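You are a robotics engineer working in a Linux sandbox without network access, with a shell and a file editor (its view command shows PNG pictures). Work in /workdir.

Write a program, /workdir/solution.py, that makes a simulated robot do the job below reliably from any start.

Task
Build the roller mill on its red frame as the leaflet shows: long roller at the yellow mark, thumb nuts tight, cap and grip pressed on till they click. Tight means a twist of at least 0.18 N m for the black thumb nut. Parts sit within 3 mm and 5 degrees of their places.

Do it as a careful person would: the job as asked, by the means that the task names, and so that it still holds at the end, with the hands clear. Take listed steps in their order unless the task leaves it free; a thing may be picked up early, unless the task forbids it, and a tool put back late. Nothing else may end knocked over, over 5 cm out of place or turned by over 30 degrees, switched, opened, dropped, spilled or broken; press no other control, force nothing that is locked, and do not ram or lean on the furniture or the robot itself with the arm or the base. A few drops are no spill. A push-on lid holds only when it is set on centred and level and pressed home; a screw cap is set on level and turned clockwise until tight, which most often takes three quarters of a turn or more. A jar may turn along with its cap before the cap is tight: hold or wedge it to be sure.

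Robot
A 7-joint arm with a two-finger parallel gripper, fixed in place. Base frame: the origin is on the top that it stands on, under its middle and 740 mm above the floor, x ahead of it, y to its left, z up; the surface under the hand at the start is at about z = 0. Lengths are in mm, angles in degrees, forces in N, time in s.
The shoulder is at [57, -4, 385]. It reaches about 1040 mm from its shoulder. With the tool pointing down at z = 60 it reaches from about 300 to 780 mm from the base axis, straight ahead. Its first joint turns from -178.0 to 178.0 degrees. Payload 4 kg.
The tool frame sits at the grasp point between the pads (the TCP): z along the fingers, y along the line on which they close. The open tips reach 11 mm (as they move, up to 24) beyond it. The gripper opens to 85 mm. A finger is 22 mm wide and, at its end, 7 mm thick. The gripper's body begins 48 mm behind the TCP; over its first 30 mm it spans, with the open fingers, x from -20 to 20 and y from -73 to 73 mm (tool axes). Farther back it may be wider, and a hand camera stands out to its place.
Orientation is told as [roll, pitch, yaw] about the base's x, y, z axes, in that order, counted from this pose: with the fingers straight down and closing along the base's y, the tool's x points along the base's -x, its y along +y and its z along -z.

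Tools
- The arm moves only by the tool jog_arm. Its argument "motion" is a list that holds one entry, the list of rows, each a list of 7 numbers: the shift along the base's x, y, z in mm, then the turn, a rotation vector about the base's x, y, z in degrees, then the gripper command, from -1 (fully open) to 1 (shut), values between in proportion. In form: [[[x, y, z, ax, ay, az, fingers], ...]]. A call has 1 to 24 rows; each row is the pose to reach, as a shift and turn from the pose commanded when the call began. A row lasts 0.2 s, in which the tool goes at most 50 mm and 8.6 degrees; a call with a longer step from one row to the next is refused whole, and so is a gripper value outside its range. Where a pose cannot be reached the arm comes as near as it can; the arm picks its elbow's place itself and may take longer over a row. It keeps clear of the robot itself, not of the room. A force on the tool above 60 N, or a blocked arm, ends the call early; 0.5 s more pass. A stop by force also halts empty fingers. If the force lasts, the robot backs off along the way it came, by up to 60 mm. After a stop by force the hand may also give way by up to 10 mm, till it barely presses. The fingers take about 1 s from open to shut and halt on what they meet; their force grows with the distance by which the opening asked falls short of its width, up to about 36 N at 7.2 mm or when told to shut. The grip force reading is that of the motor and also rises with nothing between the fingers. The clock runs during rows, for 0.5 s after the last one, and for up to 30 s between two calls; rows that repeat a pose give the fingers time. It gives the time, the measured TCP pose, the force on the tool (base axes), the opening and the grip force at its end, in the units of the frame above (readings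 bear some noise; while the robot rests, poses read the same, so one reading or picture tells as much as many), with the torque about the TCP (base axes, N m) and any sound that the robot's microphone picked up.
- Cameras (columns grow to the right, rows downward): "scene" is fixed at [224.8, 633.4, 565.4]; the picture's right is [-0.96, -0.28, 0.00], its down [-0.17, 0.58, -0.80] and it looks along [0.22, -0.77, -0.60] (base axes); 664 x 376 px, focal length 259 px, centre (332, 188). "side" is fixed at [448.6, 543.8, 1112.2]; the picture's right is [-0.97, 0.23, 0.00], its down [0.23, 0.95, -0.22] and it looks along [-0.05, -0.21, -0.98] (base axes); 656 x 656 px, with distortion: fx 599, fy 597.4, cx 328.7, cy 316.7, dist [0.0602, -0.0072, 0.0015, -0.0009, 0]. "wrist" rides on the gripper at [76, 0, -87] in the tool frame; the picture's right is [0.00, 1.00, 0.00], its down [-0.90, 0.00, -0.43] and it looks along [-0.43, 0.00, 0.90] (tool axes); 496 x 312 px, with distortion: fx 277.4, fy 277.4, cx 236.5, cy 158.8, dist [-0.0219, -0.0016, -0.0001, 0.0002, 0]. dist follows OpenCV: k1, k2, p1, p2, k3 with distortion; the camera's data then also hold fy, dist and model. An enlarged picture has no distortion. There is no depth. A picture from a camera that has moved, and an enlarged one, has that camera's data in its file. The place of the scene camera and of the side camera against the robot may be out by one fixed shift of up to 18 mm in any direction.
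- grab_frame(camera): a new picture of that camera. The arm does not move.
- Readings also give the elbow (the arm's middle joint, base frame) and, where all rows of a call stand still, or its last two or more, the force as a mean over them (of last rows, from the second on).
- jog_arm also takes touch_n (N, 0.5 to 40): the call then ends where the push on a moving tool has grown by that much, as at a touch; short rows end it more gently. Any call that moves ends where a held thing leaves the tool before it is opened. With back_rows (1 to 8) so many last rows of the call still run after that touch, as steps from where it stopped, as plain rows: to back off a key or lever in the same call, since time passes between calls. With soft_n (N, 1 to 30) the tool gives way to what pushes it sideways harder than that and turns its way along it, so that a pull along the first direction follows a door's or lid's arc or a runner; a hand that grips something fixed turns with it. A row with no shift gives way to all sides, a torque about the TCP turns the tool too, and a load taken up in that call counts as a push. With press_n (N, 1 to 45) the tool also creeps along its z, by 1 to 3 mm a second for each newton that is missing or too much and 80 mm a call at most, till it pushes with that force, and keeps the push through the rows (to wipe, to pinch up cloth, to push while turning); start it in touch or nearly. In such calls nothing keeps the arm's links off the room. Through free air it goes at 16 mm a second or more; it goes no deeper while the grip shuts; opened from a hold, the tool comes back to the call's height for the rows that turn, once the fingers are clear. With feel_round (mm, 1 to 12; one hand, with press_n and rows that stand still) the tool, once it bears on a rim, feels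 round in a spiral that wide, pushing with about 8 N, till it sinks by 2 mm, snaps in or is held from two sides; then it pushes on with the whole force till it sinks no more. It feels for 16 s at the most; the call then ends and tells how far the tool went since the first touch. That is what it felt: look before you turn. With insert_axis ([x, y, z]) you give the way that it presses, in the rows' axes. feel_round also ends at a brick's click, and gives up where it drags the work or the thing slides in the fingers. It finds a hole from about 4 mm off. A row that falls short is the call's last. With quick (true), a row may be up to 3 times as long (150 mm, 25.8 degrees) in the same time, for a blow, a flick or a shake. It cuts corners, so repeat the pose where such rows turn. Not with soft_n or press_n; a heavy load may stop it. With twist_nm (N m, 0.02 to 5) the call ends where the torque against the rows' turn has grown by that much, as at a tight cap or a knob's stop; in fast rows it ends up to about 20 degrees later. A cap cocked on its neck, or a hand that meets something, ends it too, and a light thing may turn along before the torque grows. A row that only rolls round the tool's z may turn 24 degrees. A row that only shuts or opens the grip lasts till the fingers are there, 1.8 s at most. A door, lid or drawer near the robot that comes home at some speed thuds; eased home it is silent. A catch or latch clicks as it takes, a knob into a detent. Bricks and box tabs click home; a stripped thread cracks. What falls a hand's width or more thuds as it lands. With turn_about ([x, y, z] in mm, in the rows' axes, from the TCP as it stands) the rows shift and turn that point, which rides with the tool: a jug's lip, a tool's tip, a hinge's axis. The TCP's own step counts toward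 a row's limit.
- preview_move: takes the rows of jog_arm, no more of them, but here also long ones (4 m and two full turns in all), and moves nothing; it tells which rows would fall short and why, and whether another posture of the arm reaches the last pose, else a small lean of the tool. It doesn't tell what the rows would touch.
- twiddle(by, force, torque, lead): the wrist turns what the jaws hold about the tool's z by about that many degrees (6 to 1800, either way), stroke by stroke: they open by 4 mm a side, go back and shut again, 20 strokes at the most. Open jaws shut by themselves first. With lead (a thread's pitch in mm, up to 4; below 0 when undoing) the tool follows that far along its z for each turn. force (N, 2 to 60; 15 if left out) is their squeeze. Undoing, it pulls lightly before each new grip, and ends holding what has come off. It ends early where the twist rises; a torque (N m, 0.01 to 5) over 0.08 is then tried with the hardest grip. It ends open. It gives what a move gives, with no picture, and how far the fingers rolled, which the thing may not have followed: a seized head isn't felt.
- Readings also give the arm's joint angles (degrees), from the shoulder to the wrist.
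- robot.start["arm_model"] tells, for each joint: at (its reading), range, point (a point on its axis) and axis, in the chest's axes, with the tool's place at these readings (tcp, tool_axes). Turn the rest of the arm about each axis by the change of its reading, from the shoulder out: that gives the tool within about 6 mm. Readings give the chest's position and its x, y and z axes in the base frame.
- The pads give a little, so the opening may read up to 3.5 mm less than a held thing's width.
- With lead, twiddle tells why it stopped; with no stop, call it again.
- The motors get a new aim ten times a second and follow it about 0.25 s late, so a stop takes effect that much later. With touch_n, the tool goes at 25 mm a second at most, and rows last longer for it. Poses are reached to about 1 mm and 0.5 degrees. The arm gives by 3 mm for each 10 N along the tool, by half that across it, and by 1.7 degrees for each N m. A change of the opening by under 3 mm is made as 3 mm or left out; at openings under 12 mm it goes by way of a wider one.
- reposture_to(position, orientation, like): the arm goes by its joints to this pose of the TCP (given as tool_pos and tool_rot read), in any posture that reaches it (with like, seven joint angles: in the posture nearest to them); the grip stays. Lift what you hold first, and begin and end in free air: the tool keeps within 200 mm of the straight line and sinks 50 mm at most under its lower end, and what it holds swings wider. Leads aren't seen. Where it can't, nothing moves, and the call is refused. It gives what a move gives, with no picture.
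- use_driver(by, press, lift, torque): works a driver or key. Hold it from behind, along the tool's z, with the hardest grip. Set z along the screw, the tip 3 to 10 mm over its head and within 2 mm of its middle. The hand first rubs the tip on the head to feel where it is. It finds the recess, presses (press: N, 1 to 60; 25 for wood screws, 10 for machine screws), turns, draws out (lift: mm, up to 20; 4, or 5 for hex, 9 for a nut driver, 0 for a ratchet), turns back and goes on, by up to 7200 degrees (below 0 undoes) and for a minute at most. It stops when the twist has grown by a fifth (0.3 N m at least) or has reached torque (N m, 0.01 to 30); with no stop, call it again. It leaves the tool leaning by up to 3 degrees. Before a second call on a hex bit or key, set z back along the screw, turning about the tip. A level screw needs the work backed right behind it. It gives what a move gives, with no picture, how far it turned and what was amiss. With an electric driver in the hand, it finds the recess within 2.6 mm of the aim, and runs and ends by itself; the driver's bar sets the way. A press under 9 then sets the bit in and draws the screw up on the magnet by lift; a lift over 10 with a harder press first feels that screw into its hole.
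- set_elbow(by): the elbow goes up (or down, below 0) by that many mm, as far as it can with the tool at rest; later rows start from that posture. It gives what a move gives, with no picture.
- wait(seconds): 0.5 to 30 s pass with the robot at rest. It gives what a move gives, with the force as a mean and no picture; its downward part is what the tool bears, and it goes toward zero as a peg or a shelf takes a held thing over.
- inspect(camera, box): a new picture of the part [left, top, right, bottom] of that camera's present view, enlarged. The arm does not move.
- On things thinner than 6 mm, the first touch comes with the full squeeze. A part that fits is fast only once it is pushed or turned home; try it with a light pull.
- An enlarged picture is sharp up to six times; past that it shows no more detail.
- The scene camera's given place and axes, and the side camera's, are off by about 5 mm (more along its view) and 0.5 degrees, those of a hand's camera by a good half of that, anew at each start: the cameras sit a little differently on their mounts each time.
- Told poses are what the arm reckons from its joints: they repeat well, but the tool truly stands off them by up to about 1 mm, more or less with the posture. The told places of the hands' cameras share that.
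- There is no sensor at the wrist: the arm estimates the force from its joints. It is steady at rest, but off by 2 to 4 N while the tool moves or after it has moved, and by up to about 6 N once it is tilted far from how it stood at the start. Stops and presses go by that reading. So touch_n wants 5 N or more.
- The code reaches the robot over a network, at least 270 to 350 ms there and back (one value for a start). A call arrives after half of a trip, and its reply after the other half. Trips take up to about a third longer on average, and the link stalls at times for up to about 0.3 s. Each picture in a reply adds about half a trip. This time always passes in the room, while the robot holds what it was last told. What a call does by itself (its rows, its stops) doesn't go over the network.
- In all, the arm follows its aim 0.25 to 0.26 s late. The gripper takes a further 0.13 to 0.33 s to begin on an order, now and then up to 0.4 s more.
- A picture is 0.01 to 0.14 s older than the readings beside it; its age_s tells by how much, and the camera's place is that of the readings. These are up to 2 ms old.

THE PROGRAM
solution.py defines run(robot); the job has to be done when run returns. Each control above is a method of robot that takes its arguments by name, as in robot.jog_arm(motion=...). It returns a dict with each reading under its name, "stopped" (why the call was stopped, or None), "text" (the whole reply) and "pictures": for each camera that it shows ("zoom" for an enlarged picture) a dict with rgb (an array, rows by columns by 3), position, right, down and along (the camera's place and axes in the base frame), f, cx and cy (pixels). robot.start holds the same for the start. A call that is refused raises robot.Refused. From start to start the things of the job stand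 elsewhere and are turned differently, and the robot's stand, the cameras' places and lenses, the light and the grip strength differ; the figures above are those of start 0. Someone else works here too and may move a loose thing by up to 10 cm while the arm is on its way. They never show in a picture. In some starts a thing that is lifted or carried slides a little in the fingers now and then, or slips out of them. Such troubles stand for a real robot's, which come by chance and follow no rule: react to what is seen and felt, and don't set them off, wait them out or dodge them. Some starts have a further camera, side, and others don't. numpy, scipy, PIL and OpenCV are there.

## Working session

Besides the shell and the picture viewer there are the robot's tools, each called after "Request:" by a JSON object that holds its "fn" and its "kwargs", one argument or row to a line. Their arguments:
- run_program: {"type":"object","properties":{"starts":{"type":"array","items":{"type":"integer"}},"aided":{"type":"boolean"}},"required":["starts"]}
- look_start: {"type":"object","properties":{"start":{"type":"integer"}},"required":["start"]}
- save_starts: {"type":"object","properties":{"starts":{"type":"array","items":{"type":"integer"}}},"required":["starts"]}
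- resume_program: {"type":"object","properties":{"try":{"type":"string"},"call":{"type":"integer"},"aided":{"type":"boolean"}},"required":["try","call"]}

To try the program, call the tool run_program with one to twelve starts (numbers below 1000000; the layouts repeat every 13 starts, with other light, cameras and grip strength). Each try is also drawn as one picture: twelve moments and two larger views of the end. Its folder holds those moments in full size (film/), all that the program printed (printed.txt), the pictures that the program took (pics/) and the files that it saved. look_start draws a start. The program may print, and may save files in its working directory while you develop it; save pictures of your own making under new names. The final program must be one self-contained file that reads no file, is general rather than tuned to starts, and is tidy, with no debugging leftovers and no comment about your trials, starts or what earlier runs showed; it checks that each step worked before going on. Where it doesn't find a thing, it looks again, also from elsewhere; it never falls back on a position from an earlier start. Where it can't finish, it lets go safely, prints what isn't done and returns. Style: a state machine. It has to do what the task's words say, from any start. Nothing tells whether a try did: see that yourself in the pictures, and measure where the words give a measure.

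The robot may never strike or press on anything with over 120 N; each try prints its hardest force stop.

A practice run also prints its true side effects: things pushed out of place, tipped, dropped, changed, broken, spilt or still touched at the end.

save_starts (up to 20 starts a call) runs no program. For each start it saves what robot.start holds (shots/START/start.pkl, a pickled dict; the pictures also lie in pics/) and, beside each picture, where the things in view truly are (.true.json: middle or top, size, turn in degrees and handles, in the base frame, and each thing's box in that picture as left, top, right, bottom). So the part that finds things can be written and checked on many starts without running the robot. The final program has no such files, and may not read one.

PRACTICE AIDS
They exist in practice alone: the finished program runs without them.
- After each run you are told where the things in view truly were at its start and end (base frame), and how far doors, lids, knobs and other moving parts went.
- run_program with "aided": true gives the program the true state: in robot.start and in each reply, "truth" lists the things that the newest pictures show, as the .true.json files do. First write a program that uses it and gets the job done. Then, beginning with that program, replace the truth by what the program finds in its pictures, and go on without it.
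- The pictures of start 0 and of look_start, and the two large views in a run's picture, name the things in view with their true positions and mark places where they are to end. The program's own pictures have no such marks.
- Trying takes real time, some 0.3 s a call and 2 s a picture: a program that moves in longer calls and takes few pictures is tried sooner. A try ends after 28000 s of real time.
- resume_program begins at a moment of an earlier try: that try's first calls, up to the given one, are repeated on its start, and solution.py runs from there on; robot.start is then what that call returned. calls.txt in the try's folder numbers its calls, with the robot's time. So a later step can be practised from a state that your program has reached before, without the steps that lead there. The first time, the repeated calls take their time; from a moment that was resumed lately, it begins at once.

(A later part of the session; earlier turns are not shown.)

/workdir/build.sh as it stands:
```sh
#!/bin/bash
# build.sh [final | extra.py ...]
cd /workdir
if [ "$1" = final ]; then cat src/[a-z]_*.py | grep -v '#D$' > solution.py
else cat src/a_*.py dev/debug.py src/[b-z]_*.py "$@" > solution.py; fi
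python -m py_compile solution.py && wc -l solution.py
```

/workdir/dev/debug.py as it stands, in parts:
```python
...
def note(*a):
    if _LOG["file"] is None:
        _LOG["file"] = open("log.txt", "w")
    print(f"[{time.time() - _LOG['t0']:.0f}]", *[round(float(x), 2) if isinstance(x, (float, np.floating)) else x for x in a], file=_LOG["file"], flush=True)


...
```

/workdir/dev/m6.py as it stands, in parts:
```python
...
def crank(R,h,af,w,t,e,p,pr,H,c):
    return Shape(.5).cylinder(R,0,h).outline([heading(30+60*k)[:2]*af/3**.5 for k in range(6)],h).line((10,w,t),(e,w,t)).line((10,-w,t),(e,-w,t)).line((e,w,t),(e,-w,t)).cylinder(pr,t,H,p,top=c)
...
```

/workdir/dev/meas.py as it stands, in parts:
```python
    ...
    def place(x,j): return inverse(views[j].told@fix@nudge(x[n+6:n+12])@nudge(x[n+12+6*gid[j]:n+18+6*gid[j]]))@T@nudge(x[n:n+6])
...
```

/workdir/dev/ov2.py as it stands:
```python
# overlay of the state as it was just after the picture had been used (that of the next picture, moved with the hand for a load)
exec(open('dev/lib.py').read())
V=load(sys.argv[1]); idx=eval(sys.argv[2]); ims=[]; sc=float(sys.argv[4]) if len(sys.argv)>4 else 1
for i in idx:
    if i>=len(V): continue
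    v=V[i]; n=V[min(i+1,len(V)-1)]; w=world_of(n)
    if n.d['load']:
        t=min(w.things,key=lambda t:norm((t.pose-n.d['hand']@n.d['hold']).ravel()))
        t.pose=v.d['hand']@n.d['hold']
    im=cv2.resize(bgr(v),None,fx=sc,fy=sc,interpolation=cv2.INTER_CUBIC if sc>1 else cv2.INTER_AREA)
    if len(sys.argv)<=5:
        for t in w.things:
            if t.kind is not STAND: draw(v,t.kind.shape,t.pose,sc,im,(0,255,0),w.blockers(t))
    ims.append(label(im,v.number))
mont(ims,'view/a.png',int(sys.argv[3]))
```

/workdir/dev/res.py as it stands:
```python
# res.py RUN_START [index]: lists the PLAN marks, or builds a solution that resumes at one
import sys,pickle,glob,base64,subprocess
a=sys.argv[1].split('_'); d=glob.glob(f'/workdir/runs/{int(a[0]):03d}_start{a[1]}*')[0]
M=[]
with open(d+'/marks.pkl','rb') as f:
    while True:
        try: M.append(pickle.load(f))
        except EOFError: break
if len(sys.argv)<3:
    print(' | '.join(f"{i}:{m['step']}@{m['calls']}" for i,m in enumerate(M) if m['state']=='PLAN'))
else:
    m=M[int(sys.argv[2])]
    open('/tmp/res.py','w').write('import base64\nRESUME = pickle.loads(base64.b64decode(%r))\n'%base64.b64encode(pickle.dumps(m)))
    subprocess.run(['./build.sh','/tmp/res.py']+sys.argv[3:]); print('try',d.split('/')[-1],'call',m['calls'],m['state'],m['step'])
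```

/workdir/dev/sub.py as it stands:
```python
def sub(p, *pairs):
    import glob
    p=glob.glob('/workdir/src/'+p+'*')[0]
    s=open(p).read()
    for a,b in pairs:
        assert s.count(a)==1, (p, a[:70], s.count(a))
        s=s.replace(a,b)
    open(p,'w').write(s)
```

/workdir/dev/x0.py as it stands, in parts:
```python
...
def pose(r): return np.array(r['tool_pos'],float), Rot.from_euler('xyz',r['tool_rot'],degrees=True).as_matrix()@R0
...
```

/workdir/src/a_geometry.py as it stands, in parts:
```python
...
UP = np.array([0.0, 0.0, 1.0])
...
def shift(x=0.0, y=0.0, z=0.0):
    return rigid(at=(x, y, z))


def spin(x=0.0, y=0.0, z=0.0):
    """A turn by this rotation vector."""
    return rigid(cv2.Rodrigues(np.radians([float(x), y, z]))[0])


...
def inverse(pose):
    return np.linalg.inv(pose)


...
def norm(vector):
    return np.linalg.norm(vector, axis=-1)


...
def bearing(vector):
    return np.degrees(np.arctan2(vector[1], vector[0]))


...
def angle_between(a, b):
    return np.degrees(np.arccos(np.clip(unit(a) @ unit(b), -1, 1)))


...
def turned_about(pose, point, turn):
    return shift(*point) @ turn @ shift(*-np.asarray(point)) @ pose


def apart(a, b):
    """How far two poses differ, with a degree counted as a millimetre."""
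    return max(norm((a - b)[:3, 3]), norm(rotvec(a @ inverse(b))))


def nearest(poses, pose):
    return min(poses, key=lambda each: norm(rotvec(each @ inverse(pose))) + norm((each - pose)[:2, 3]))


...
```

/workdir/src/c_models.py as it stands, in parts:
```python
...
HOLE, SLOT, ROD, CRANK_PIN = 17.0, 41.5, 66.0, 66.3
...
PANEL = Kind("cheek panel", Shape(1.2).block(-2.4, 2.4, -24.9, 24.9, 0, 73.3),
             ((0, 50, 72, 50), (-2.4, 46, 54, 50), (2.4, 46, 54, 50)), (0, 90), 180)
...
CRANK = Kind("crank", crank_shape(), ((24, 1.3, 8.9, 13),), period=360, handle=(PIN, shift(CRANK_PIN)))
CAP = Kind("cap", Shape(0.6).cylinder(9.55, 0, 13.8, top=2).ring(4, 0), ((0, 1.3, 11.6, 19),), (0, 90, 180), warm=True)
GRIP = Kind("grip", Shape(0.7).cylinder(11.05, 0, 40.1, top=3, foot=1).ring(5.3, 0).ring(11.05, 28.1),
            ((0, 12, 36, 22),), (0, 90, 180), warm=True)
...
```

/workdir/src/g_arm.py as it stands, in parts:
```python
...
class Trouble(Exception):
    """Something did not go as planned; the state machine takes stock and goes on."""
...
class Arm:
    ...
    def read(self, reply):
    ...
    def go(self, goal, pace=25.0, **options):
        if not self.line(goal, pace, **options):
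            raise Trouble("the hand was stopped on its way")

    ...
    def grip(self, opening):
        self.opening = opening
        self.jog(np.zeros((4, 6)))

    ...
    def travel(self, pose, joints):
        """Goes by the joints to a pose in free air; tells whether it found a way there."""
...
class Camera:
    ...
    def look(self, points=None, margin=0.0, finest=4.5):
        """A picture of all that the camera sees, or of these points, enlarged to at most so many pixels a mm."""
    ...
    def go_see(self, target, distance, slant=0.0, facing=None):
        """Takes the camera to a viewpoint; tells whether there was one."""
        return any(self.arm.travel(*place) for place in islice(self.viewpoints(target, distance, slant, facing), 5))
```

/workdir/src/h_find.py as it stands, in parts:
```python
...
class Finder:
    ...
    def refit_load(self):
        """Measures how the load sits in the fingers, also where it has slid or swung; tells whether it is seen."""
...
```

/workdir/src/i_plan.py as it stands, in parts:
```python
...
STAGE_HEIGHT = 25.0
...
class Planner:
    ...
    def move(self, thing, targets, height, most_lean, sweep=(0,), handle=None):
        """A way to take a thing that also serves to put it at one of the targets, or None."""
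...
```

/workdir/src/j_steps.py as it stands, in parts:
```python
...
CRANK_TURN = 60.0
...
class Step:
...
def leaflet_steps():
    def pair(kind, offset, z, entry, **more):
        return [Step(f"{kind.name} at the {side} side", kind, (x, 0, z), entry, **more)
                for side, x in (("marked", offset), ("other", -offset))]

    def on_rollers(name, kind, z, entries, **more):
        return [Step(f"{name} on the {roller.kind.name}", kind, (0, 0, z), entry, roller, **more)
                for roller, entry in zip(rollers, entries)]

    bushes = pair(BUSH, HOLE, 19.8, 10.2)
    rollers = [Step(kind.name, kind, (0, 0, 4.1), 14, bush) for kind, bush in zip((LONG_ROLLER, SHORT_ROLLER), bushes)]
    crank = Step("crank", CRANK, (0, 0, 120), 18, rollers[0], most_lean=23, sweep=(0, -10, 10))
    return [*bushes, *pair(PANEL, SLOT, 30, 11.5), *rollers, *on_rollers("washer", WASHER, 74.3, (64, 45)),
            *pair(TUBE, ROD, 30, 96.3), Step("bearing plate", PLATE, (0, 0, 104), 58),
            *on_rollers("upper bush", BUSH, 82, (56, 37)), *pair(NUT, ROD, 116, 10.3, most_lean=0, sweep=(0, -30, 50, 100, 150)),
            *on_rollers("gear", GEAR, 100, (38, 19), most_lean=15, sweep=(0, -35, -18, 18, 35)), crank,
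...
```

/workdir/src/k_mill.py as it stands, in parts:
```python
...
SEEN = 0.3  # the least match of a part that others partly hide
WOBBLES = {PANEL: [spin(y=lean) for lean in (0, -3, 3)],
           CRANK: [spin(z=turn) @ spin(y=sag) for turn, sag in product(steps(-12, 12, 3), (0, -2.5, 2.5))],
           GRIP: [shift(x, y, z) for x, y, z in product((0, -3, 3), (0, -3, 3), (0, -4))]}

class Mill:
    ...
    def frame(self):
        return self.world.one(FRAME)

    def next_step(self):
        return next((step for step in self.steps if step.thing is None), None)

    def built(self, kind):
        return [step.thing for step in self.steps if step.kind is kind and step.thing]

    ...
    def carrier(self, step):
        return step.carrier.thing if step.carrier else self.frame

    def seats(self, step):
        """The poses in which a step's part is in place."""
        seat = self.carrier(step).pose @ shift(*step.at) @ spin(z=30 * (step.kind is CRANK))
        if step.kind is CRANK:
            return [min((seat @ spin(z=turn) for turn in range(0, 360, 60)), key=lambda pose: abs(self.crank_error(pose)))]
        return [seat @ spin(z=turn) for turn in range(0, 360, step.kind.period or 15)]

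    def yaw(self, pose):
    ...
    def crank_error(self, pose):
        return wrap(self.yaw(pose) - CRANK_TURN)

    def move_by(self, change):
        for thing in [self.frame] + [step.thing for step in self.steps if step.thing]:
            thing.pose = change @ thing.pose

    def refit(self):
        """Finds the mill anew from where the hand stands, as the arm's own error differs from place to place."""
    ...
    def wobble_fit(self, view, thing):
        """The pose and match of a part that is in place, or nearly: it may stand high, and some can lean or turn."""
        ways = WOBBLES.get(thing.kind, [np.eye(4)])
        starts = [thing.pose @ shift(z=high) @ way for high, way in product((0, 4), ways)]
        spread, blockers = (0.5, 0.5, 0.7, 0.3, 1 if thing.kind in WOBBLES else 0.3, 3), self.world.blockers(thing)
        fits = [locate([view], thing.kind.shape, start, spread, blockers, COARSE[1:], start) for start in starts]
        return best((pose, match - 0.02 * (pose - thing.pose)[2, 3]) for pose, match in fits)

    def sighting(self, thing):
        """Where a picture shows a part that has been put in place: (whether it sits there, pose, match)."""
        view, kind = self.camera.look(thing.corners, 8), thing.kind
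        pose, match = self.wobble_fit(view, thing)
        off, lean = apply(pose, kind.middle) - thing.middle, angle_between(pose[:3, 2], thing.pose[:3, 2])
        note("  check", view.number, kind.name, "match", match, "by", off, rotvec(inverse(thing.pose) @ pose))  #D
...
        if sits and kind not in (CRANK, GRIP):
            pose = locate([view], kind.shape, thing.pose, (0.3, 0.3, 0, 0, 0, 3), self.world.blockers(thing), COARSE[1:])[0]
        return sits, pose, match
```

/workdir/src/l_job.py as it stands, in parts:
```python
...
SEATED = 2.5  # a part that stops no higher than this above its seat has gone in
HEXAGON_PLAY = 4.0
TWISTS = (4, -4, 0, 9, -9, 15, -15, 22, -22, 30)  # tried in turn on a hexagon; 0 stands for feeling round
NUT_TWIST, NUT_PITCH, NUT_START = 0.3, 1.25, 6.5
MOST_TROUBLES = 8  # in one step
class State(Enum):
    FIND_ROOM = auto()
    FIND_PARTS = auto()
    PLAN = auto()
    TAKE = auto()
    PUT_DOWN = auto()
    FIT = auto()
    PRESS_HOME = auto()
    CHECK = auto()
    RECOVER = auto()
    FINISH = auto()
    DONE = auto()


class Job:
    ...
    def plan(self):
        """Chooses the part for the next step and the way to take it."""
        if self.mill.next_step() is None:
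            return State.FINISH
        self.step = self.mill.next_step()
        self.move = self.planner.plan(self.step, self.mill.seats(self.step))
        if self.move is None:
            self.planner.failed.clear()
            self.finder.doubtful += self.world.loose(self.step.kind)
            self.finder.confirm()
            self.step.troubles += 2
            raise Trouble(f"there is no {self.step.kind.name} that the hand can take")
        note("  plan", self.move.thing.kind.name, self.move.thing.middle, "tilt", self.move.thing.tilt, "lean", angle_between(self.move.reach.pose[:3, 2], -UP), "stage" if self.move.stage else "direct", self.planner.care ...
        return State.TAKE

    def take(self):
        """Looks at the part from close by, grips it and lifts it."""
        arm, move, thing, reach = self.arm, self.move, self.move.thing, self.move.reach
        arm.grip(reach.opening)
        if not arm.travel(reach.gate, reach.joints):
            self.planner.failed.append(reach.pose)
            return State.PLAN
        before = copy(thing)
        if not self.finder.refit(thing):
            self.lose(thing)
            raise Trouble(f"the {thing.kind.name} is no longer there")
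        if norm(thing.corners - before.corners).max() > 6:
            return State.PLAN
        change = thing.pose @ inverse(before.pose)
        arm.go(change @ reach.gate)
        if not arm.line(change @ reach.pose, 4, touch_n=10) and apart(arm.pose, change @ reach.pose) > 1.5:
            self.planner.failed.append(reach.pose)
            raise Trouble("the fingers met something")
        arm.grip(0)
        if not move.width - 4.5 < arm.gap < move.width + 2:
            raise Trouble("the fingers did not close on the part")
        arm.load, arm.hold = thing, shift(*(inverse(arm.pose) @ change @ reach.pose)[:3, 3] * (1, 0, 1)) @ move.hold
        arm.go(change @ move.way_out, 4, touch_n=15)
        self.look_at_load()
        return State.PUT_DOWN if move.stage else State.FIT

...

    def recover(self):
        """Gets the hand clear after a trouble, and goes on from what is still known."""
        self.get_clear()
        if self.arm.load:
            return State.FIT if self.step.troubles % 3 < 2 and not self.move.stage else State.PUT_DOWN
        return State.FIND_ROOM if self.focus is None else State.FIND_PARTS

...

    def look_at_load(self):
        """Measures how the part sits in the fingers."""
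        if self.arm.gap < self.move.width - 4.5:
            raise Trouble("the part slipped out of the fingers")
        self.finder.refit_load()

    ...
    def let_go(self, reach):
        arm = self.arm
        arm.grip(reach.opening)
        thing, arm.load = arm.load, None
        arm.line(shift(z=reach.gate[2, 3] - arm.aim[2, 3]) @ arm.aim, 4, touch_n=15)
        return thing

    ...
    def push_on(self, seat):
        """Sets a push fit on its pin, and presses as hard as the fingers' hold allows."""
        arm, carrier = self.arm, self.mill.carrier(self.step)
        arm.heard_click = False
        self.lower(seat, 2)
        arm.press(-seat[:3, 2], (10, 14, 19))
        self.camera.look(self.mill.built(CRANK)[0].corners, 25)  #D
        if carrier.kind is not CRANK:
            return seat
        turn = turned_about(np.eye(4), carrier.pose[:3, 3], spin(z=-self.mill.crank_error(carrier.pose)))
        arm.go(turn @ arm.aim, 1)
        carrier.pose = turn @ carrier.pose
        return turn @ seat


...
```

Request:
{"fn": "resume_program", "kwargs": {
  "try": "021_start1",
  "call": 736
}}

```text
start 1: the program ran to its end; ended at 2209 s after 169 calls; force stops 0; side effects: none; picture: runs/026_start1/film.png
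truly, at the start (base frame, mm): bronze bush middle [644.0, 418.0, 9.0], turned -129.0 degrees; bronze bush middle [641.0, 83.0, 9.0], turned 56.0 degrees; long drive roller middle [735.0, 135.0, 69.0], turned 125.0 degrees; roller washer middle [683.0, 337.0, 39.0], turned 178.0 degrees; spacer tube middle [738.0, 335.0, 65.0], turned 178.0 degrees; cheek panel middle [733.0, 220.0, 65.0], turned 178.0 degrees; roller gear middle [415.0, 386.0, 10.0], turned 25.0 degrees; bronze bush middle [383.0, 103.0, 9.0], turned -61.0 degrees; bronze bush middle [483.0, 129.0, 9.0], turned -26.0 degrees; short idler roller middle [595.0, 133.0, 60.0], turned 35.0 degrees; roller washer middle [680.0, 282.0, 39.0], turned 178.0 degrees; spacer tube middle [735.0, 280.0, 65.0], turned 178.0 degrees; cheek panel middle [683.0, 222.0, 65.0], turned 178.0 degrees; roller gear middle [63.0, 306.0, 10.0], turned -3.0 degrees; bearing plate middle [249.0, 103.0, 6.0], turned 164.0 degrees; crank arm middle [175.0, 251.0, 18.0], turned -61.0 degrees
truly, at the end (base frame, mm): long drive roller middle [406.0, 219.0, 93.0], turned 180.0 degrees; cheek panel middle [348.0, 220.0, 67.0], turned 0.0 degrees; roller gear middle [406.0, 219.0, 134.0], turned -4.0 degrees; short idler roller middle [373.0, 220.0, 84.0], turned 45.0 degrees; spacer tube middle [456.0, 220.0, 67.0], turned 134.0 degrees; cheek panel middle [432.0, 220.0, 67.0], turned -180.0 degrees; roller gear middle [373.0, 220.0, 134.0], turned -130.0 degrees; bearing plate middle [390.0, 220.0, 110.0], turned 180.0 degrees; crank arm middle [425.0, 250.0, 159.0], turned 60.0 degrees; black thumb nut middle [456.0, 220.0, 124.0], turned -102.0 degrees; black thumb nut middle [324.0, 220.0, 124.0], turned 105.0 degrees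; shaft cap middle [407.0, 216.0, 167.0], turned -131.0 degrees; crank grip middle [442.0, 279.0, 165.0], turned -74.0 degrees; mill parts board middle [650.0, 278.0, 21.0], turned 178.0 degrees; leaflet middle [454.0, -92.0, 133.0], turned -177.0 degrees
grip: there is no grip that the hand can take
The mill is built.
```

```bash
cd /workdir; sed -n '/STATE FIT grip/,$p' runs/026_start1/log.txt | grep -v "identify" | cut -c1-170 | head -60
```

```text
[111] STATE FIT grip
[111]   travel 1 legs to [443.59 279.52 251.05] [36.13 37.82  0.   82.6   0.08 69.47 -7.02] []
[113]    read 2145.5 [443.6 279.3 251.5] F [-0.1  1.1  0.3] gap 22.0  
[113]    read 2146.9 [443.3 279.5 251.1] F [-0.3  1.2  0.2] gap 22.0  
[114]   load 29 grip match 0.58 by [ 0.11 -0.03 -0.09] [ 0.08  0.15 -0.04] gap 22.0 F 0.2
[114]   mill 30 match 0.84 by [-0.8  -0.74 -0.98] 0.05 z 102.37
[117]   sight 31 crank match 0.78 by [-0.18  0.52 -0.29] -1.54
[119]    read 2153.9 [444.5 280.1 215.2] F [ 0.5 -0.4  0.8] gap 22.0  
[119]    read 2155.3 [444.6 280.1 215.7] F [ 0.7 -0.5  1. ] gap 22.0  
[119]     settle [ 0.07 -0.32  0.25] [-0.04  0.11  0.02]
[120]    read 2156.7 [444.6 280.1 215.6] F [ 0.7 -0.6  0.7] gap 22.0  
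[120]    read 2158.0 [444.6 280.1 215.6] F [ 0.6 -0.5  0.8] gap 22.0  
[120]     settle [ 0.07 -0.32  0.35] [-0.04  0.11  0.02]
[121]    read 2159.3 [444.5 278.8 216.4] F [ 0.6 -0.2  0.7] gap 22.0  
[121]    read 2160.8 [444.5 278.9 216.4] F [ 0.6 -0.3  0.7] gap 22.0  
[125]    read 2166.4 [444.7 278.5 186.2] F [ 0.7 -0.2  3. ] gap 22.0  
[125]   lowered to [0.67 0.13 2.75] above 2 F [ 0.7 -0.2  3. ]
[129]    read 2169.7 [445.4 279.1 179.1] F [1.7 1.7 7.4] gap 22.0  heard: pop
[133]    read 2173.1 [446.5 280.2 174. ] F [ 2.6  2.3 13.1] gap 22.0  
[137]    read 2176.3 [447.4 280.7 169.5] F [ 3.8  3.9 17.9] gap 21.6  
[139]    read 2177.8 [447.2 280.2 169. ] F [ 3.5  3.5 16.7] gap 21.6  heard: snap
[141]    read 2178.9 [446.7 279.9 170. ] F [3.3 3.  8.7] gap 21.6  
[143]    read 2180.3 [446.4 280.1 170.3] F [2.5 3.2 9.2] gap 21.6  
[145]    read 2181.4 [446.2 279.6 171.1] F [2.3 2.7 5.7] gap 21.6  
[146]    read 2182.8 [446.  279.8 171.3] F [2.1 2.8 6.3] gap 21.6  
[147]    read 2183.9 [446.2 279.2 171.7] F [1.4 2.7 4.5] gap 21.6  
[148]    read 2185.4 [446.2 279.2 171.9] F [1.4 2.6 4.7] gap 21.6  
[149]    read 2186.4 [446.5 279.2 172.6] F [1.2 2.  2.8] gap 21.6  
[150]    read 2187.8 [446.5 279.3 172.8] F [1.  2.2 3.1] gap 21.6  
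[150]    read 2189.0 [446.2 279.1 173. ] F [1.1 2.3 2.4] gap 21.2  
[152]    read 2190.4 [445.7 278.7 173.2] F [1.2 2.4 2.8] gap 21.2  
[154]    read 2192.5 [443.6 280.2 173.5] F [1.4 1.9 2.7] gap 21.2  
[155]    read 2194.7 [442.9 279.6 171.6] F [ 0.7  0.3 -0.6] gap 32.4  
[156]    read 2199.6 [442.7 279.7 249.8] F [ 1.   0.3 -1.8] gap 32.4  
[156] STATE CHECK grip
[156]    read 2201.0 [442.7 279.7 249.8] F [ 0.9  0.4 -1.8] gap 32.4  
[158]   check 34 grip match 0.38 by [ 2.79  1.05 -4.17] [-0.07 -0.29 -0.02]
[158] STATE PLAN grip
[158] STATE FINISH grip
[159]    read 2207.1 [442.8 279.7 310.2] F [-0.4 -0.1 -0.6] gap 32.4  
[160]    read 2208.6 [442.7 279.6 309.9] F [-0.4 -0.2 -0.8] gap 32.4  
```

```bash
cd /workdir; export OMP_NUM_THREADS=1; python - <<'EOF'
exec(open('dev/sub.py').read())
sub('j_', ('''            Step("cap", CAP, (0, 0, 130), 8, rollers[0], most_lean=0), Step("grip", GRIP, (CRANK_PIN, 0, 9), 27, crank, most_lean=7)]''',
'''            Step("grip", GRIP, (CRANK_PIN, 0, 9), 27, crank, most_lean=7), Step("cap", CAP, (0, 0, 130), 8, rollers[0], most_lean=0)]'''))
sub('l_', ('''        turn = turned_about(np.eye(4), carrier.pose[:3, 3], spin(z=-self.mill.crank_error(carrier.pose)))
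        arm.go(turn @ arm.aim, 1)
        carrier.pose = turn @ carrier.pose
        return turn @ seat
''','''        carrier.pose = self.mill.frame.pose @ shift(HOLE, 0, 143.9) @ spin(z=CRANK_TURN)
        level = nearest(self.mill.seats(self.step), seat)
        self.finder.refit_load()
        arm.go(level @ inverse(arm.hold), 1)
        self.camera.look(self.mill.built(CRANK)[0].corners, 25)  #D
        return level
'''))
EOF
python dev/res.py 21_1 103
```

```text
2143 solution.py
try 021_start1 call 736 PLAN crank
```

Request:
{"fn": "resume_program", "kwargs": {
  "try": "021_start1",
  "call": 736
}}

```text
start 1: the program ran to its end; ended at 2248 s after 185 calls; force stops 0; side effects: none; picture: runs/027_start1/film.png
truly, at the start (base frame, mm): bronze bush middle [644.0, 418.0, 9.0], turned -129.0 degrees; bronze bush middle [641.0, 83.0, 9.0], turned 56.0 degrees; long drive roller middle [735.0, 135.0, 69.0], turned 125.0 degrees; roller washer middle [683.0, 337.0, 39.0], turned 178.0 degrees; spacer tube middle [738.0, 335.0, 65.0], turned 178.0 degrees; cheek panel middle [733.0, 220.0, 65.0], turned 178.0 degrees; roller gear middle [415.0, 386.0, 10.0], turned 25.0 degrees; bronze bush middle [383.0, 103.0, 9.0], turned -61.0 degrees; bronze bush middle [483.0, 129.0, 9.0], turned -26.0 degrees; short idler roller middle [595.0, 133.0, 60.0], turned 35.0 degrees; roller washer middle [680.0, 282.0, 39.0], turned 178.0 degrees; spacer tube middle [735.0, 280.0, 65.0], turned 178.0 degrees; cheek panel middle [683.0, 222.0, 65.0], turned 178.0 degrees; roller gear middle [63.0, 306.0, 10.0], turned -3.0 degrees; bearing plate middle [249.0, 103.0, 6.0], turned 164.0 degrees; crank arm middle [175.0, 251.0, 18.0], turned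 -61.0 degrees
truly, at the end (base frame, mm): long drive roller middle [406.0, 219.0, 93.0], turned -180.0 degrees; cheek panel middle [348.0, 220.0, 67.0], turned 0.0 degrees; roller gear middle [406.0, 220.0, 134.0], turned -3.0 degrees; short idler roller middle [373.0, 220.0, 84.0], turned 45.0 degrees; spacer tube middle [456.0, 220.0, 67.0], turned 134.0 degrees; cheek panel middle [432.0, 220.0, 67.0], turned -180.0 degrees; roller gear middle [372.0, 220.0, 134.0], turned -133.0 degrees; bearing plate middle [390.0, 220.0, 110.0], turned 180.0 degrees; crank arm middle [423.0, 249.0, 161.0], turned 61.0 degrees; black thumb nut middle [456.0, 220.0, 124.0], turned -102.0 degrees; black thumb nut middle [324.0, 220.0, 124.0], turned 105.0 degrees; shaft cap middle [406.0, 220.0, 162.0], turned -132.0 degrees; crank grip middle [439.0, 278.0, 171.0], turned -45.0 degrees; leaflet middle [454.0, -92.0, 133.0], turned -177.0 degrees; mill parts board middle [650.0, 278.0, 21.0], turned 178.0 degrees
grip: there is no grip that the hand can take
The mill is built.
```

```bash
cd /workdir; sed -n '/STATE FIT grip/,$p' runs/027_start1/log.txt | grep -v "identify" | cut -c1-170 | head -100
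```

```text
[94] STATE FIT grip
[94]   travel 1 legs to [443.25 278.98 253.49] [35.84 37.36  0.   82.93 -0.34 69.29 -6.2 ] []
[96]    read 2102.4 [443.7 279.1 253.5] F [ 0.1 -0.1 -0.8] gap 22.0  
[96]    read 2103.8 [443.3 279.3 253.3] F [ 0.  -0.2 -0.5] gap 22.0  
[97]   load 23 grip match 0.58 by [ 0.13 -0.04 -0.11] [ 0.17  0.15 -0.1 ] gap 22.0 F -0.5
[97]   mill 24 match 0.85 by [-0.59 -0.67 -0.59] -0.12 z 102.37
[100]   sight 25 crank match 0.8 by [ 0.71  1.01 -1.89] 0.68
[101]    read 2110.6 [443.8 281.  215.9] F [-0.2 -0.2  0.7] gap 22.0  
[102]    read 2111.9 [443.8 280.9 216.3] F [-0.3 -0.2  0.9] gap 22.0  
[102]     settle [-0.14  0.45  0.05] [-0.14  0.06 -0.19]
[102]    read 2113.2 [443.5 281.7 215.8] F [0.4 0.  0.6] gap 22.0  
[103]    read 2114.7 [443.6 281.8 216.3] F [0.2 0.1 0.6] gap 22.0  
[103]     settle [ 0.06 -0.45  0.05] [0.22 0.04 0.15]
[103]    read 2116.0 [443.6 281.8 216.2] F [ 0.2 -0.1  0.4] gap 22.0  
[104]    read 2117.4 [443.6 281.8 216.2] F [0.1 0.  0.6] gap 22.0  
[108]    read 2123.1 [443.5 280.7 186.6] F [ 1.9 -0.5  1.1] gap 22.0  
[108]   lowered to [0.73 0.59 2.74] above 2 F [ 1.9 -0.5  1.1]
[111]    read 2126.4 [444.3 282.3 177.2] F [2.6 1.5 7.9] gap 22.0  
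[114]    read 2129.8 [445.9 282.9 172.7] F [ 2.5  2.8 14.4] gap 21.6  
[118]    read 2133.1 [446.2 282.7 169.5] F [ 2.8  3.6 17.3] gap 21.6  heard: snap
[119]    read 2134.5 [446.  282.9 169.5] F [ 2.5  3.5 17.3] gap 21.6  
[120]    read 2135.6 [445.6 282.3 170.4] F [3.1 4.3 9.5] gap 21.6  
[122]    read 2137.0 [445.5 282.6 170.5] F [2.8 3.9 9.5] gap 21.6  
[123]    read 2138.1 [445.5 282.3 171.2] F [1.9 3.3 5.9] gap 21.2  
[124]    read 2139.6 [445.5 282.3 171.4] F [1.8 3.  6. ] gap 21.2  
[125]    read 2140.7 [445.  282.2 172.5] F [1.7 2.3 3.5] gap 21.2  
[127]    read 2142.2 [445.  282.5 172.6] F [1.7 2.7 3.9] gap 21.2  
[129]    read 2143.4 [445.  282.3 172.8] F [1.1 2.7 2.9] gap 21.2  
[130]    read 2144.8 [445.1 282.3 173. ] F [1.1 2.8 2.9] gap 21.2  
[131]    read 2145.9 [444.8 281.9 173.1] F [1.1 2.9 2. ] gap 21.2  
[133]    read 2147.3 [444.8 281.9 173.2] F [1.2 2.9 2.2] gap 21.2  
[134]   load poor 28 0.22
[138]   load 28 grip match 0.56 by [ 0.71  0.06 -2.42] [ -0.1  -11.89  -0.03] gap 21.2 F 2.2
[146]    read 2156.4 [438.5 276.2 184.5] F [3.  3.  0.5] gap 21.2  
[147]    read 2157.8 [438.5 276.2 184.5] F [3.1 2.8 0.7] gap 21.2  
[150]    read 2160.9 [438.5 276.4 184.5] F [ 1.1 -1.  -0.8] gap 32.4  
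[150]    read 2165.5 [437.2 274.3 252.2] F [ 0.  -0.1 -0.7] gap 32.4  
[150] STATE CHECK grip
[151]    read 2166.9 [437.2 274.3 252.2] F [ 0.   0.  -0.7] gap 32.4  
[152]   check 31 grip match 0.24 by [ 2.22  1.83 -3.9 ] [-0.06  0.   -0.  ]
[152]   travel 1 legs to [434.6  281.06 312.2 ] [ 36.88  26.38   0.    90.12  -0.    63.5  103.12] []
[154]    read 2175.3 [434.5 280.9 312.1] F [-0.3  0.2 -0.7] gap 32.4  
[154]    read 2176.7 [434.5 280.9 312. ] F [-0.3  0.1 -0.6] gap 32.4  
[154]   mill 32 match 0.85 by [ 0.38  0.18 -0.03] -0.13 z 102.34
[156]   check 33 grip match 0.48 by [ 1.5   3.45 -3.57] [-0.08 -1.   -0.06]
[156] STATE PLAN grip
[156]   plan cap [354.55 405.13   6.73] tilt 0.0 lean 0.0 direct Care(wary=6, room=0.8, air=18.0, drops=(0, 1))
[156] STATE TAKE cap
[156]    read 2181.1 [434.5 280.9 312. ] F [-0.3  0.1 -0.7] gap 32.4  
[156]   travel 1 legs to [354.55 405.13  74.43] [53.98 51.45  0.   95.43 -0.   33.12  6.03] []
[157]    read 2187.2 [354.4 405.5  74.9] F [ 1.  -1.1  0.4] gap 32.4  
[158]    read 2188.6 [354.6 405.4  75. ] F [ 1.  -1.2  0.4] gap 32.4  
[158]   upended 0.69 as it is 0.85
[158]   refit 34 cap match 0.85 by [-0.37 -0.03 -0.01] [-0.  0.  0.]
[158]    read 2190.4 [354.6 405.4  75. ] F [ 1.1 -1.3  0.4] gap 32.4  
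[159]    read 2193.7 [354.4 405.8  26.5] F [ 1.2 -0.2  0.1] gap 32.4  
[159]    read 2196.0 [354.2 404.9  26.1] F [ 1.2 -0.2  0. ] gap 18.8  
[160]    read 2198.1 [354.1 404.8  50.6] F [ 1.  -0.7 -1.4] gap 18.8  
[160]    read 2199.5 [354.2 404.9  50.5] F [ 1.  -0.6 -1.4] gap 18.8  
[161]   load 35 cap match 0.75 by [-0.15 -0.01 -0.08] [-0.13 -0.3  -0.  ] gap 18.8 F -1.4
[161] STATE FIT cap
[161]   travel 2 legs to [405.9  219.16 220.65] [ 32.26  26.95   0.   109.41  -0.19  42.83  -2.13] [[354.0, 360.0, 160.0]]
[162]    read 2202.2 [354.5 359.8 161. ] F [ 0.9  0.6 -1.7] gap 18.8  
[162]    read 2204.2 [405.8 219.  221.1] F [-0.6  2.  -0.6] gap 18.8  
[163]    read 2205.6 [405.8 219.  221.1] F [-0.6  1.8 -0.5] gap 18.8  
[163]   load 36 cap match 0.74 by [0.01 0.   0.04] [ 0.01  0.24 -0.  ] gap 18.8 F -0.5
[164]   mill 37 match 0.76 by [0.76 0.49 0.01] -0.16 z 102.35
[164]   sight 38 long roller match 0.68 by [-0.05 -0.23  0.  ] -0.0
[165]    read 2210.2 [406.4 219.  191.6] F [0.  0.3 1.2] gap 18.8  
[165]    read 2211.5 [406.5 219.1 191.9] F [0.  0.3 1. ] gap 18.8  
[165]     settle [ 0.16  0.31 -0.09] [-0.09  0.19 -0.18]
[166]    read 2212.8 [407.4 219.7 192. ] F [-0.3  0.5  0.7] gap 18.8  
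[166]    read 2214.2 [407.3 219.7 191.9] F [-0.4  0.4  0.7] gap 18.8  
[166]     settle [-0.64 -0.29 -0.09] [-0.15 -0.3   0.32]
[166]    read 2215.8 [406.  220.1 192. ] F [-0.1  0.6  0.9] gap 18.8  
[167]    read 2217.2 [406.1 220.1 191.9] F [-0.3  0.8  0.9] gap 18.8  
[169]    read 2220.3 [406.6 219.6 181.6] F [ 0.5 -0.5  5.3] gap 18.8  
[169]   lowered to [-0.   -0.01  3.11] above 2 F [ 0.5 -0.5  5.3]
[172]    read 2223.7 [407.4 220.2 181.6] F [-0.1 -0.2 10.6] gap 18.8  
[176]    read 2227.1 [407.2 220.  180.6] F [ 0.1  0.  14.2] gap 18.8  heard: snap
[178]    read 2228.5 [407.3 220.  180.6] F [ 0.2 -0.1 14.1] gap 18.8  
[179]    read 2229.6 [407.1 219.8 180.6] F [1.2 1.  5.5] gap 18.8  
[181]    read 2231.0 [406.9 219.9 180.6] F [1.1 1.2 5.9] gap 18.8  
[183]    read 2232.1 [406.1 219.6 180.6] F [1.7 1.3 1.3] gap 18.8  
[185]    read 2233.5 [406.2 219.7 180.6] F [1.4 1.4 1.3] gap 18.8  
[187]    read 2236.3 [406.2 219.3 180.5] F [1.  0.4 1.3] gap 29.2  
[188]    read 2239.4 [406.1 219.  220.6] F [ 1.1 -0.2 -0.9] gap 29.2  
[188] STATE CHECK cap
[188]    read 2240.8 [406.1 219.  220.4] F [ 1.3 -0.2 -1. ] gap 29.2  
[188]   check 41 cap match 0.71 by [-0.29  0.24  1.33] [ 0.11 -0.01 -0.  ]
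[188] STATE PLAN cap
[188] STATE FINISH cap
[189]    read 2245.4 [406.1 219.6 280.8] F [ 0.4 -0.4 -1.4] gap 29.2  
[189]    read 2246.8 [406.  219.5 280.5] F [ 0.6 -0.4 -1.4] gap 29.2  
```

```bash
cd /workdir; export OMP_NUM_THREADS=1; python dev/ov2.py 27_1 "[25,27,30,31,33,41]" 3 1.3 raw; ls runs/027_start1/film | head -20
```

```text
00_1865s.png
01_1865s.png
02_1966s.png
03_1966s.png
04_1966s.png
05_2070s.png
06_2070s.png
07_2181s.png
08_2181s.png
09_2181s.png
10_2248s.png
11_2248s.png
```

View /workdir/view/a.png

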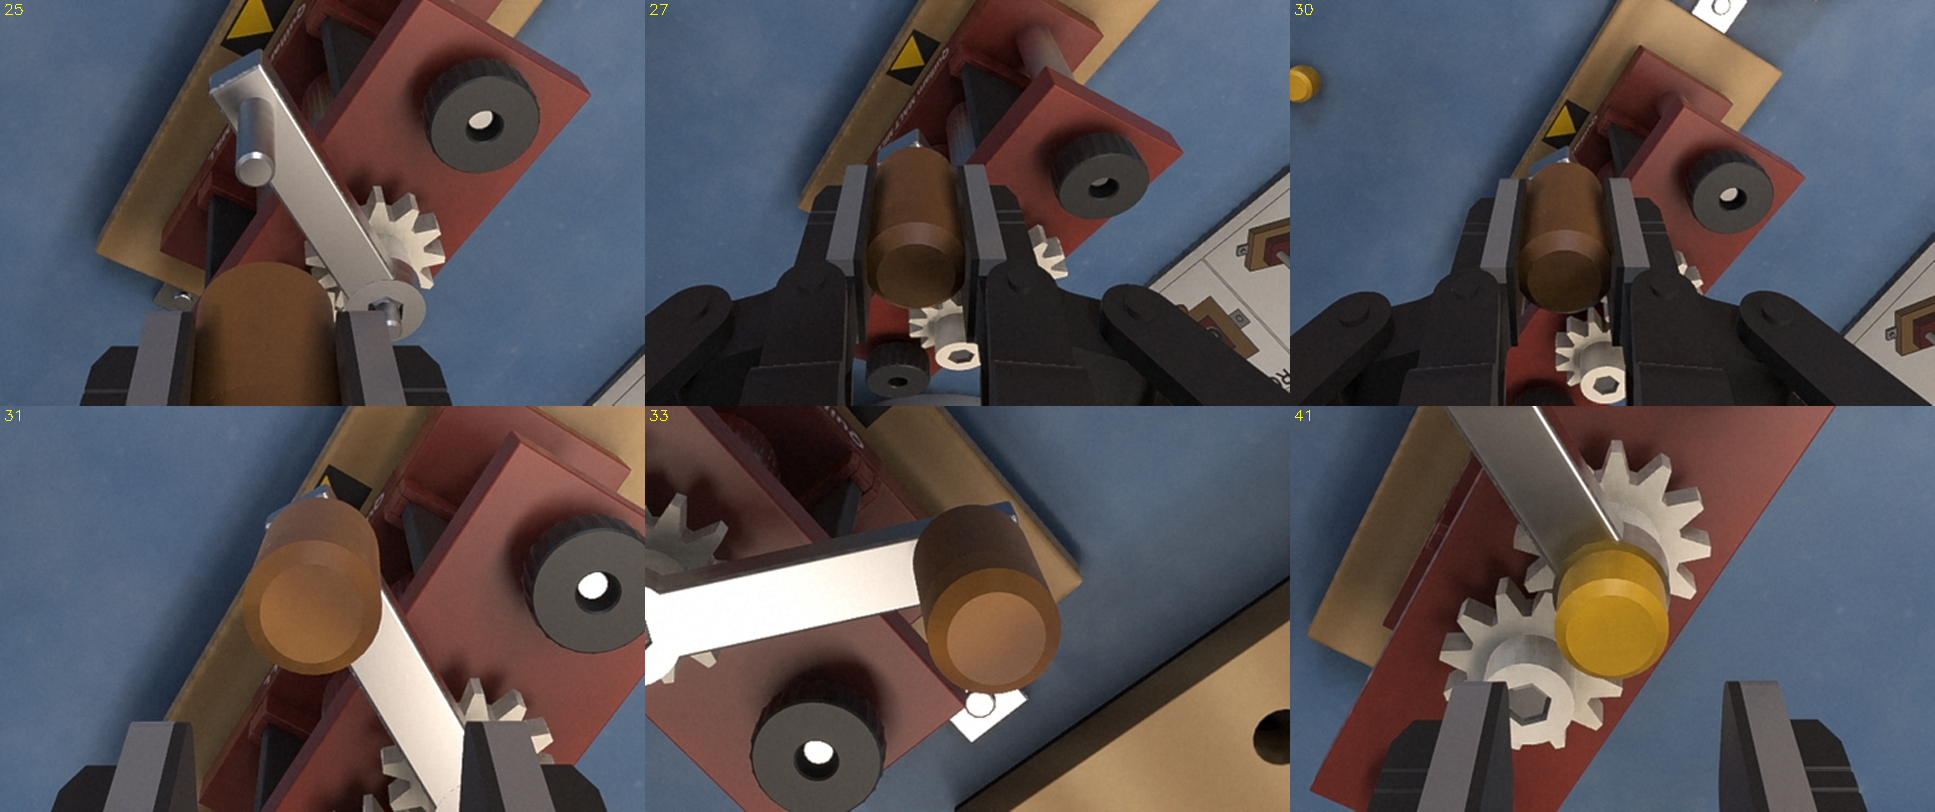

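View /workdir/runs/027_start1/film.png

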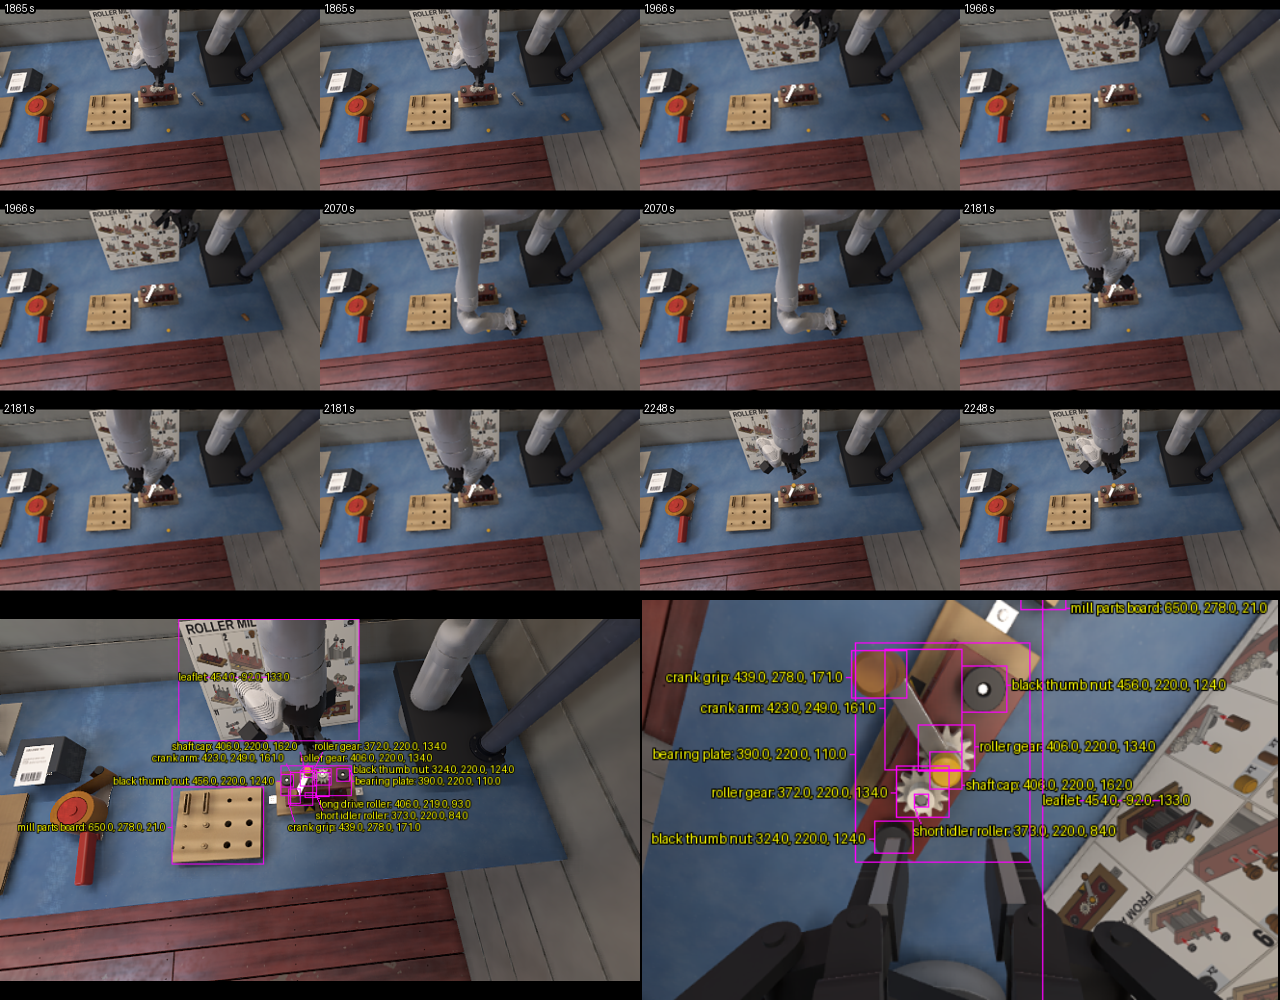

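```bash
cd /workdir; export OMP_NUM_THREADS=1; python - <<'EOF'
exec(open('dev/sub.py').read())
sub('k_', ('''           GRIP: [shift(x, y, z) for x, y, z in product((0, -3, 3), (0, -3, 3), (0, -4))]}''',
'''           GRIP: [turned_about(np.eye(4), (-CRANK_PIN, 0, -9), spin(y=sag, z=turn)) for turn, sag in product((0, -3, 3), (0, 3, 6))]}'''),
('''        return [seat @ spin(z=turn) for turn in range(0, 360, step.kind.period or 15)]
''','''        turns = (0, -15, 15, 165, 180, 195) if step.kind is GRIP else range(0, 360, step.kind.period or 15)
        return [seat @ spin(z=turn) for turn in turns]
'''),
('''        """The poses in which a step's part is in place."""
''','''        """The poses in which a step's part is in place. The grip is held so that it can swing with the dipping crank."""
'''),
('''    def move_by(self, change):
''','''    def crank_place(self):
        """The crank's pose when it lies level and points as the leaflet shows."""
        seat = self.seats(next(step for step in self.steps if step.kind is CRANK))[0]
        return seat @ spin(z=-self.crank_error(seat))

    def move_by(self, change):
'''),
('''        sits = match > SEEN and norm(off[:2]) < (6 if kind in (CRANK, GRIP) else 2.2) and off[2] < 3 and lean < (2.5 if kind is PANEL else 5)
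''','''        most_off, most_lean = PLAY.get(kind, (2.2, 5))
        sits = match > SEEN and norm(off[:2]) < most_off and off[2] < 3 and lean < most_lean
'''),
('''WOBBLES = {''','''PLAY = {PANEL: (2.2, 2.5), CRANK: (6, 7), GRIP: (9, 9)}  # how far a part may stand off and lean while the work goes on
WOBBLES = {'''))
sub('l_', ('''        self.camera.look(self.mill.built(CRANK)[0].corners, 25)  #D
        if carrier.kind is not CRANK:
            return seat
        carrier.pose = self.mill.frame.pose @ shift(HOLE, 0, 143.9) @ spin(z=CRANK_TURN)
        level = nearest(self.mill.seats(self.step), seat)
        self.finder.refit_load()
        arm.go(level @ inverse(arm.hold), 1)
        self.camera.look(self.mill.built(CRANK)[0].corners, 25)  #D
        return level
''','''        if carrier.kind is CRANK and self.finder.refit_load():
            carrier.pose = self.mill.crank_place()
            arm.go(nearest(self.mill.seats(self.step), seat) @ inverse(arm.hold), 1)
        return self.mill.seats(self.step)[0]
'''),
('''        """Sets a push fit on its pin, and presses as hard as the fingers' hold allows."""
''','''        """Sets a push fit on its pin and presses as hard as the fingers' hold allows; the crank is then levelled by its grip."""
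'''),
('''        if self.mill.next_step() is None:
            return State.FINISH
''','''        if self.mill.next_step() is None:
            return State.REVIEW
'''),
('''    RECOVER = auto()
''','''    REVIEW = auto()
    RECOVER = auto()
'''),
('''    def recover(self):
''','''    def review(self):
        """Measures how the crank of the finished mill points, and turns it by its grip if it is off."""
        arm, mill = self.arm, self.mill
        (crank,), (grip,) = mill.built(CRANK), mill.built(GRIP)
        self.camera.go_see(crank.middle, 240, 25, bearing(crank.pose[:3, 0]) + 90)
        mill.refit()
        pose, match = mill.wobble_fit(self.camera.look(crank.corners, 12), crank)
        note("  review", match, mill.crank_error(pose), angle_between(pose[:3, 2], UP))  #D
        if match < SEEN or abs(mill.crank_error(pose)) < CRANK_TOLERANCE:
            return State.FINISH
        crank.pose, grip.pose = pose, pose @ inverse(crank.pose) @ grip.pose
        self.move = self.planner.move(grip, [grip.pose], STAGE_HEIGHT, 8)
        if self.move is None or not self.approach(self.move.reach):
            raise Trouble("the crank could not be turned to its place")
        turn = turned_about(np.eye(4), pose[:3, 3], spin(z=-mill.crank_error(pose)))
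        arm.go(self.move.reach.pose, 4, touch_n=10)
        arm.grip(0)
        arm.go(turn @ arm.aim, 1)
        self.let_go(self.move.reach)
        crank.pose, grip.pose = turn @ crank.pose, turn @ grip.pose
        self.step.troubles += 2
        return State.REVIEW if self.step.troubles < MOST_TROUBLES else State.FINISH

    def recover(self):
'''),
('''        arm.grip(reach.opening)
        if not arm.travel(reach.gate, reach.joints):
            self.planner.failed.append(reach.pose)
            return State.PLAN
        before''','''        if not self.approach(reach):
            return State.PLAN
        before'''),
('''    def look_at_load(self):
''','''    def approach(self, reach):
        """Goes to the gate of a reach, which is left out of later plans if there is no way to it."""
        if not self.arm.load:
            self.arm.grip(reach.opening)
        if self.arm.travel(reach.gate, reach.joints):
            return True
        self.planner.failed.append(reach.pose)
        return False

    def look_at_load(self):
'''),
('''            if not arm.travel(reach.gate, reach.joints):
                self.planner.failed.append(reach.pose)
                continue
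            self.look_at_load()
            if apart(hold, arm.hold) < 1.5:
                return reach
''','''            if self.approach(reach):
                self.look_at_load()
                if apart(hold, arm.hold) < 1.5:
                    return reach
'''),
('''HEXAGON_PLAY = 4.0
''','''HEXAGON_PLAY = 4.0
CRANK_TOLERANCE = 2.0
'''))
EOF
./build.sh
```

```text
2174 solution.py
```

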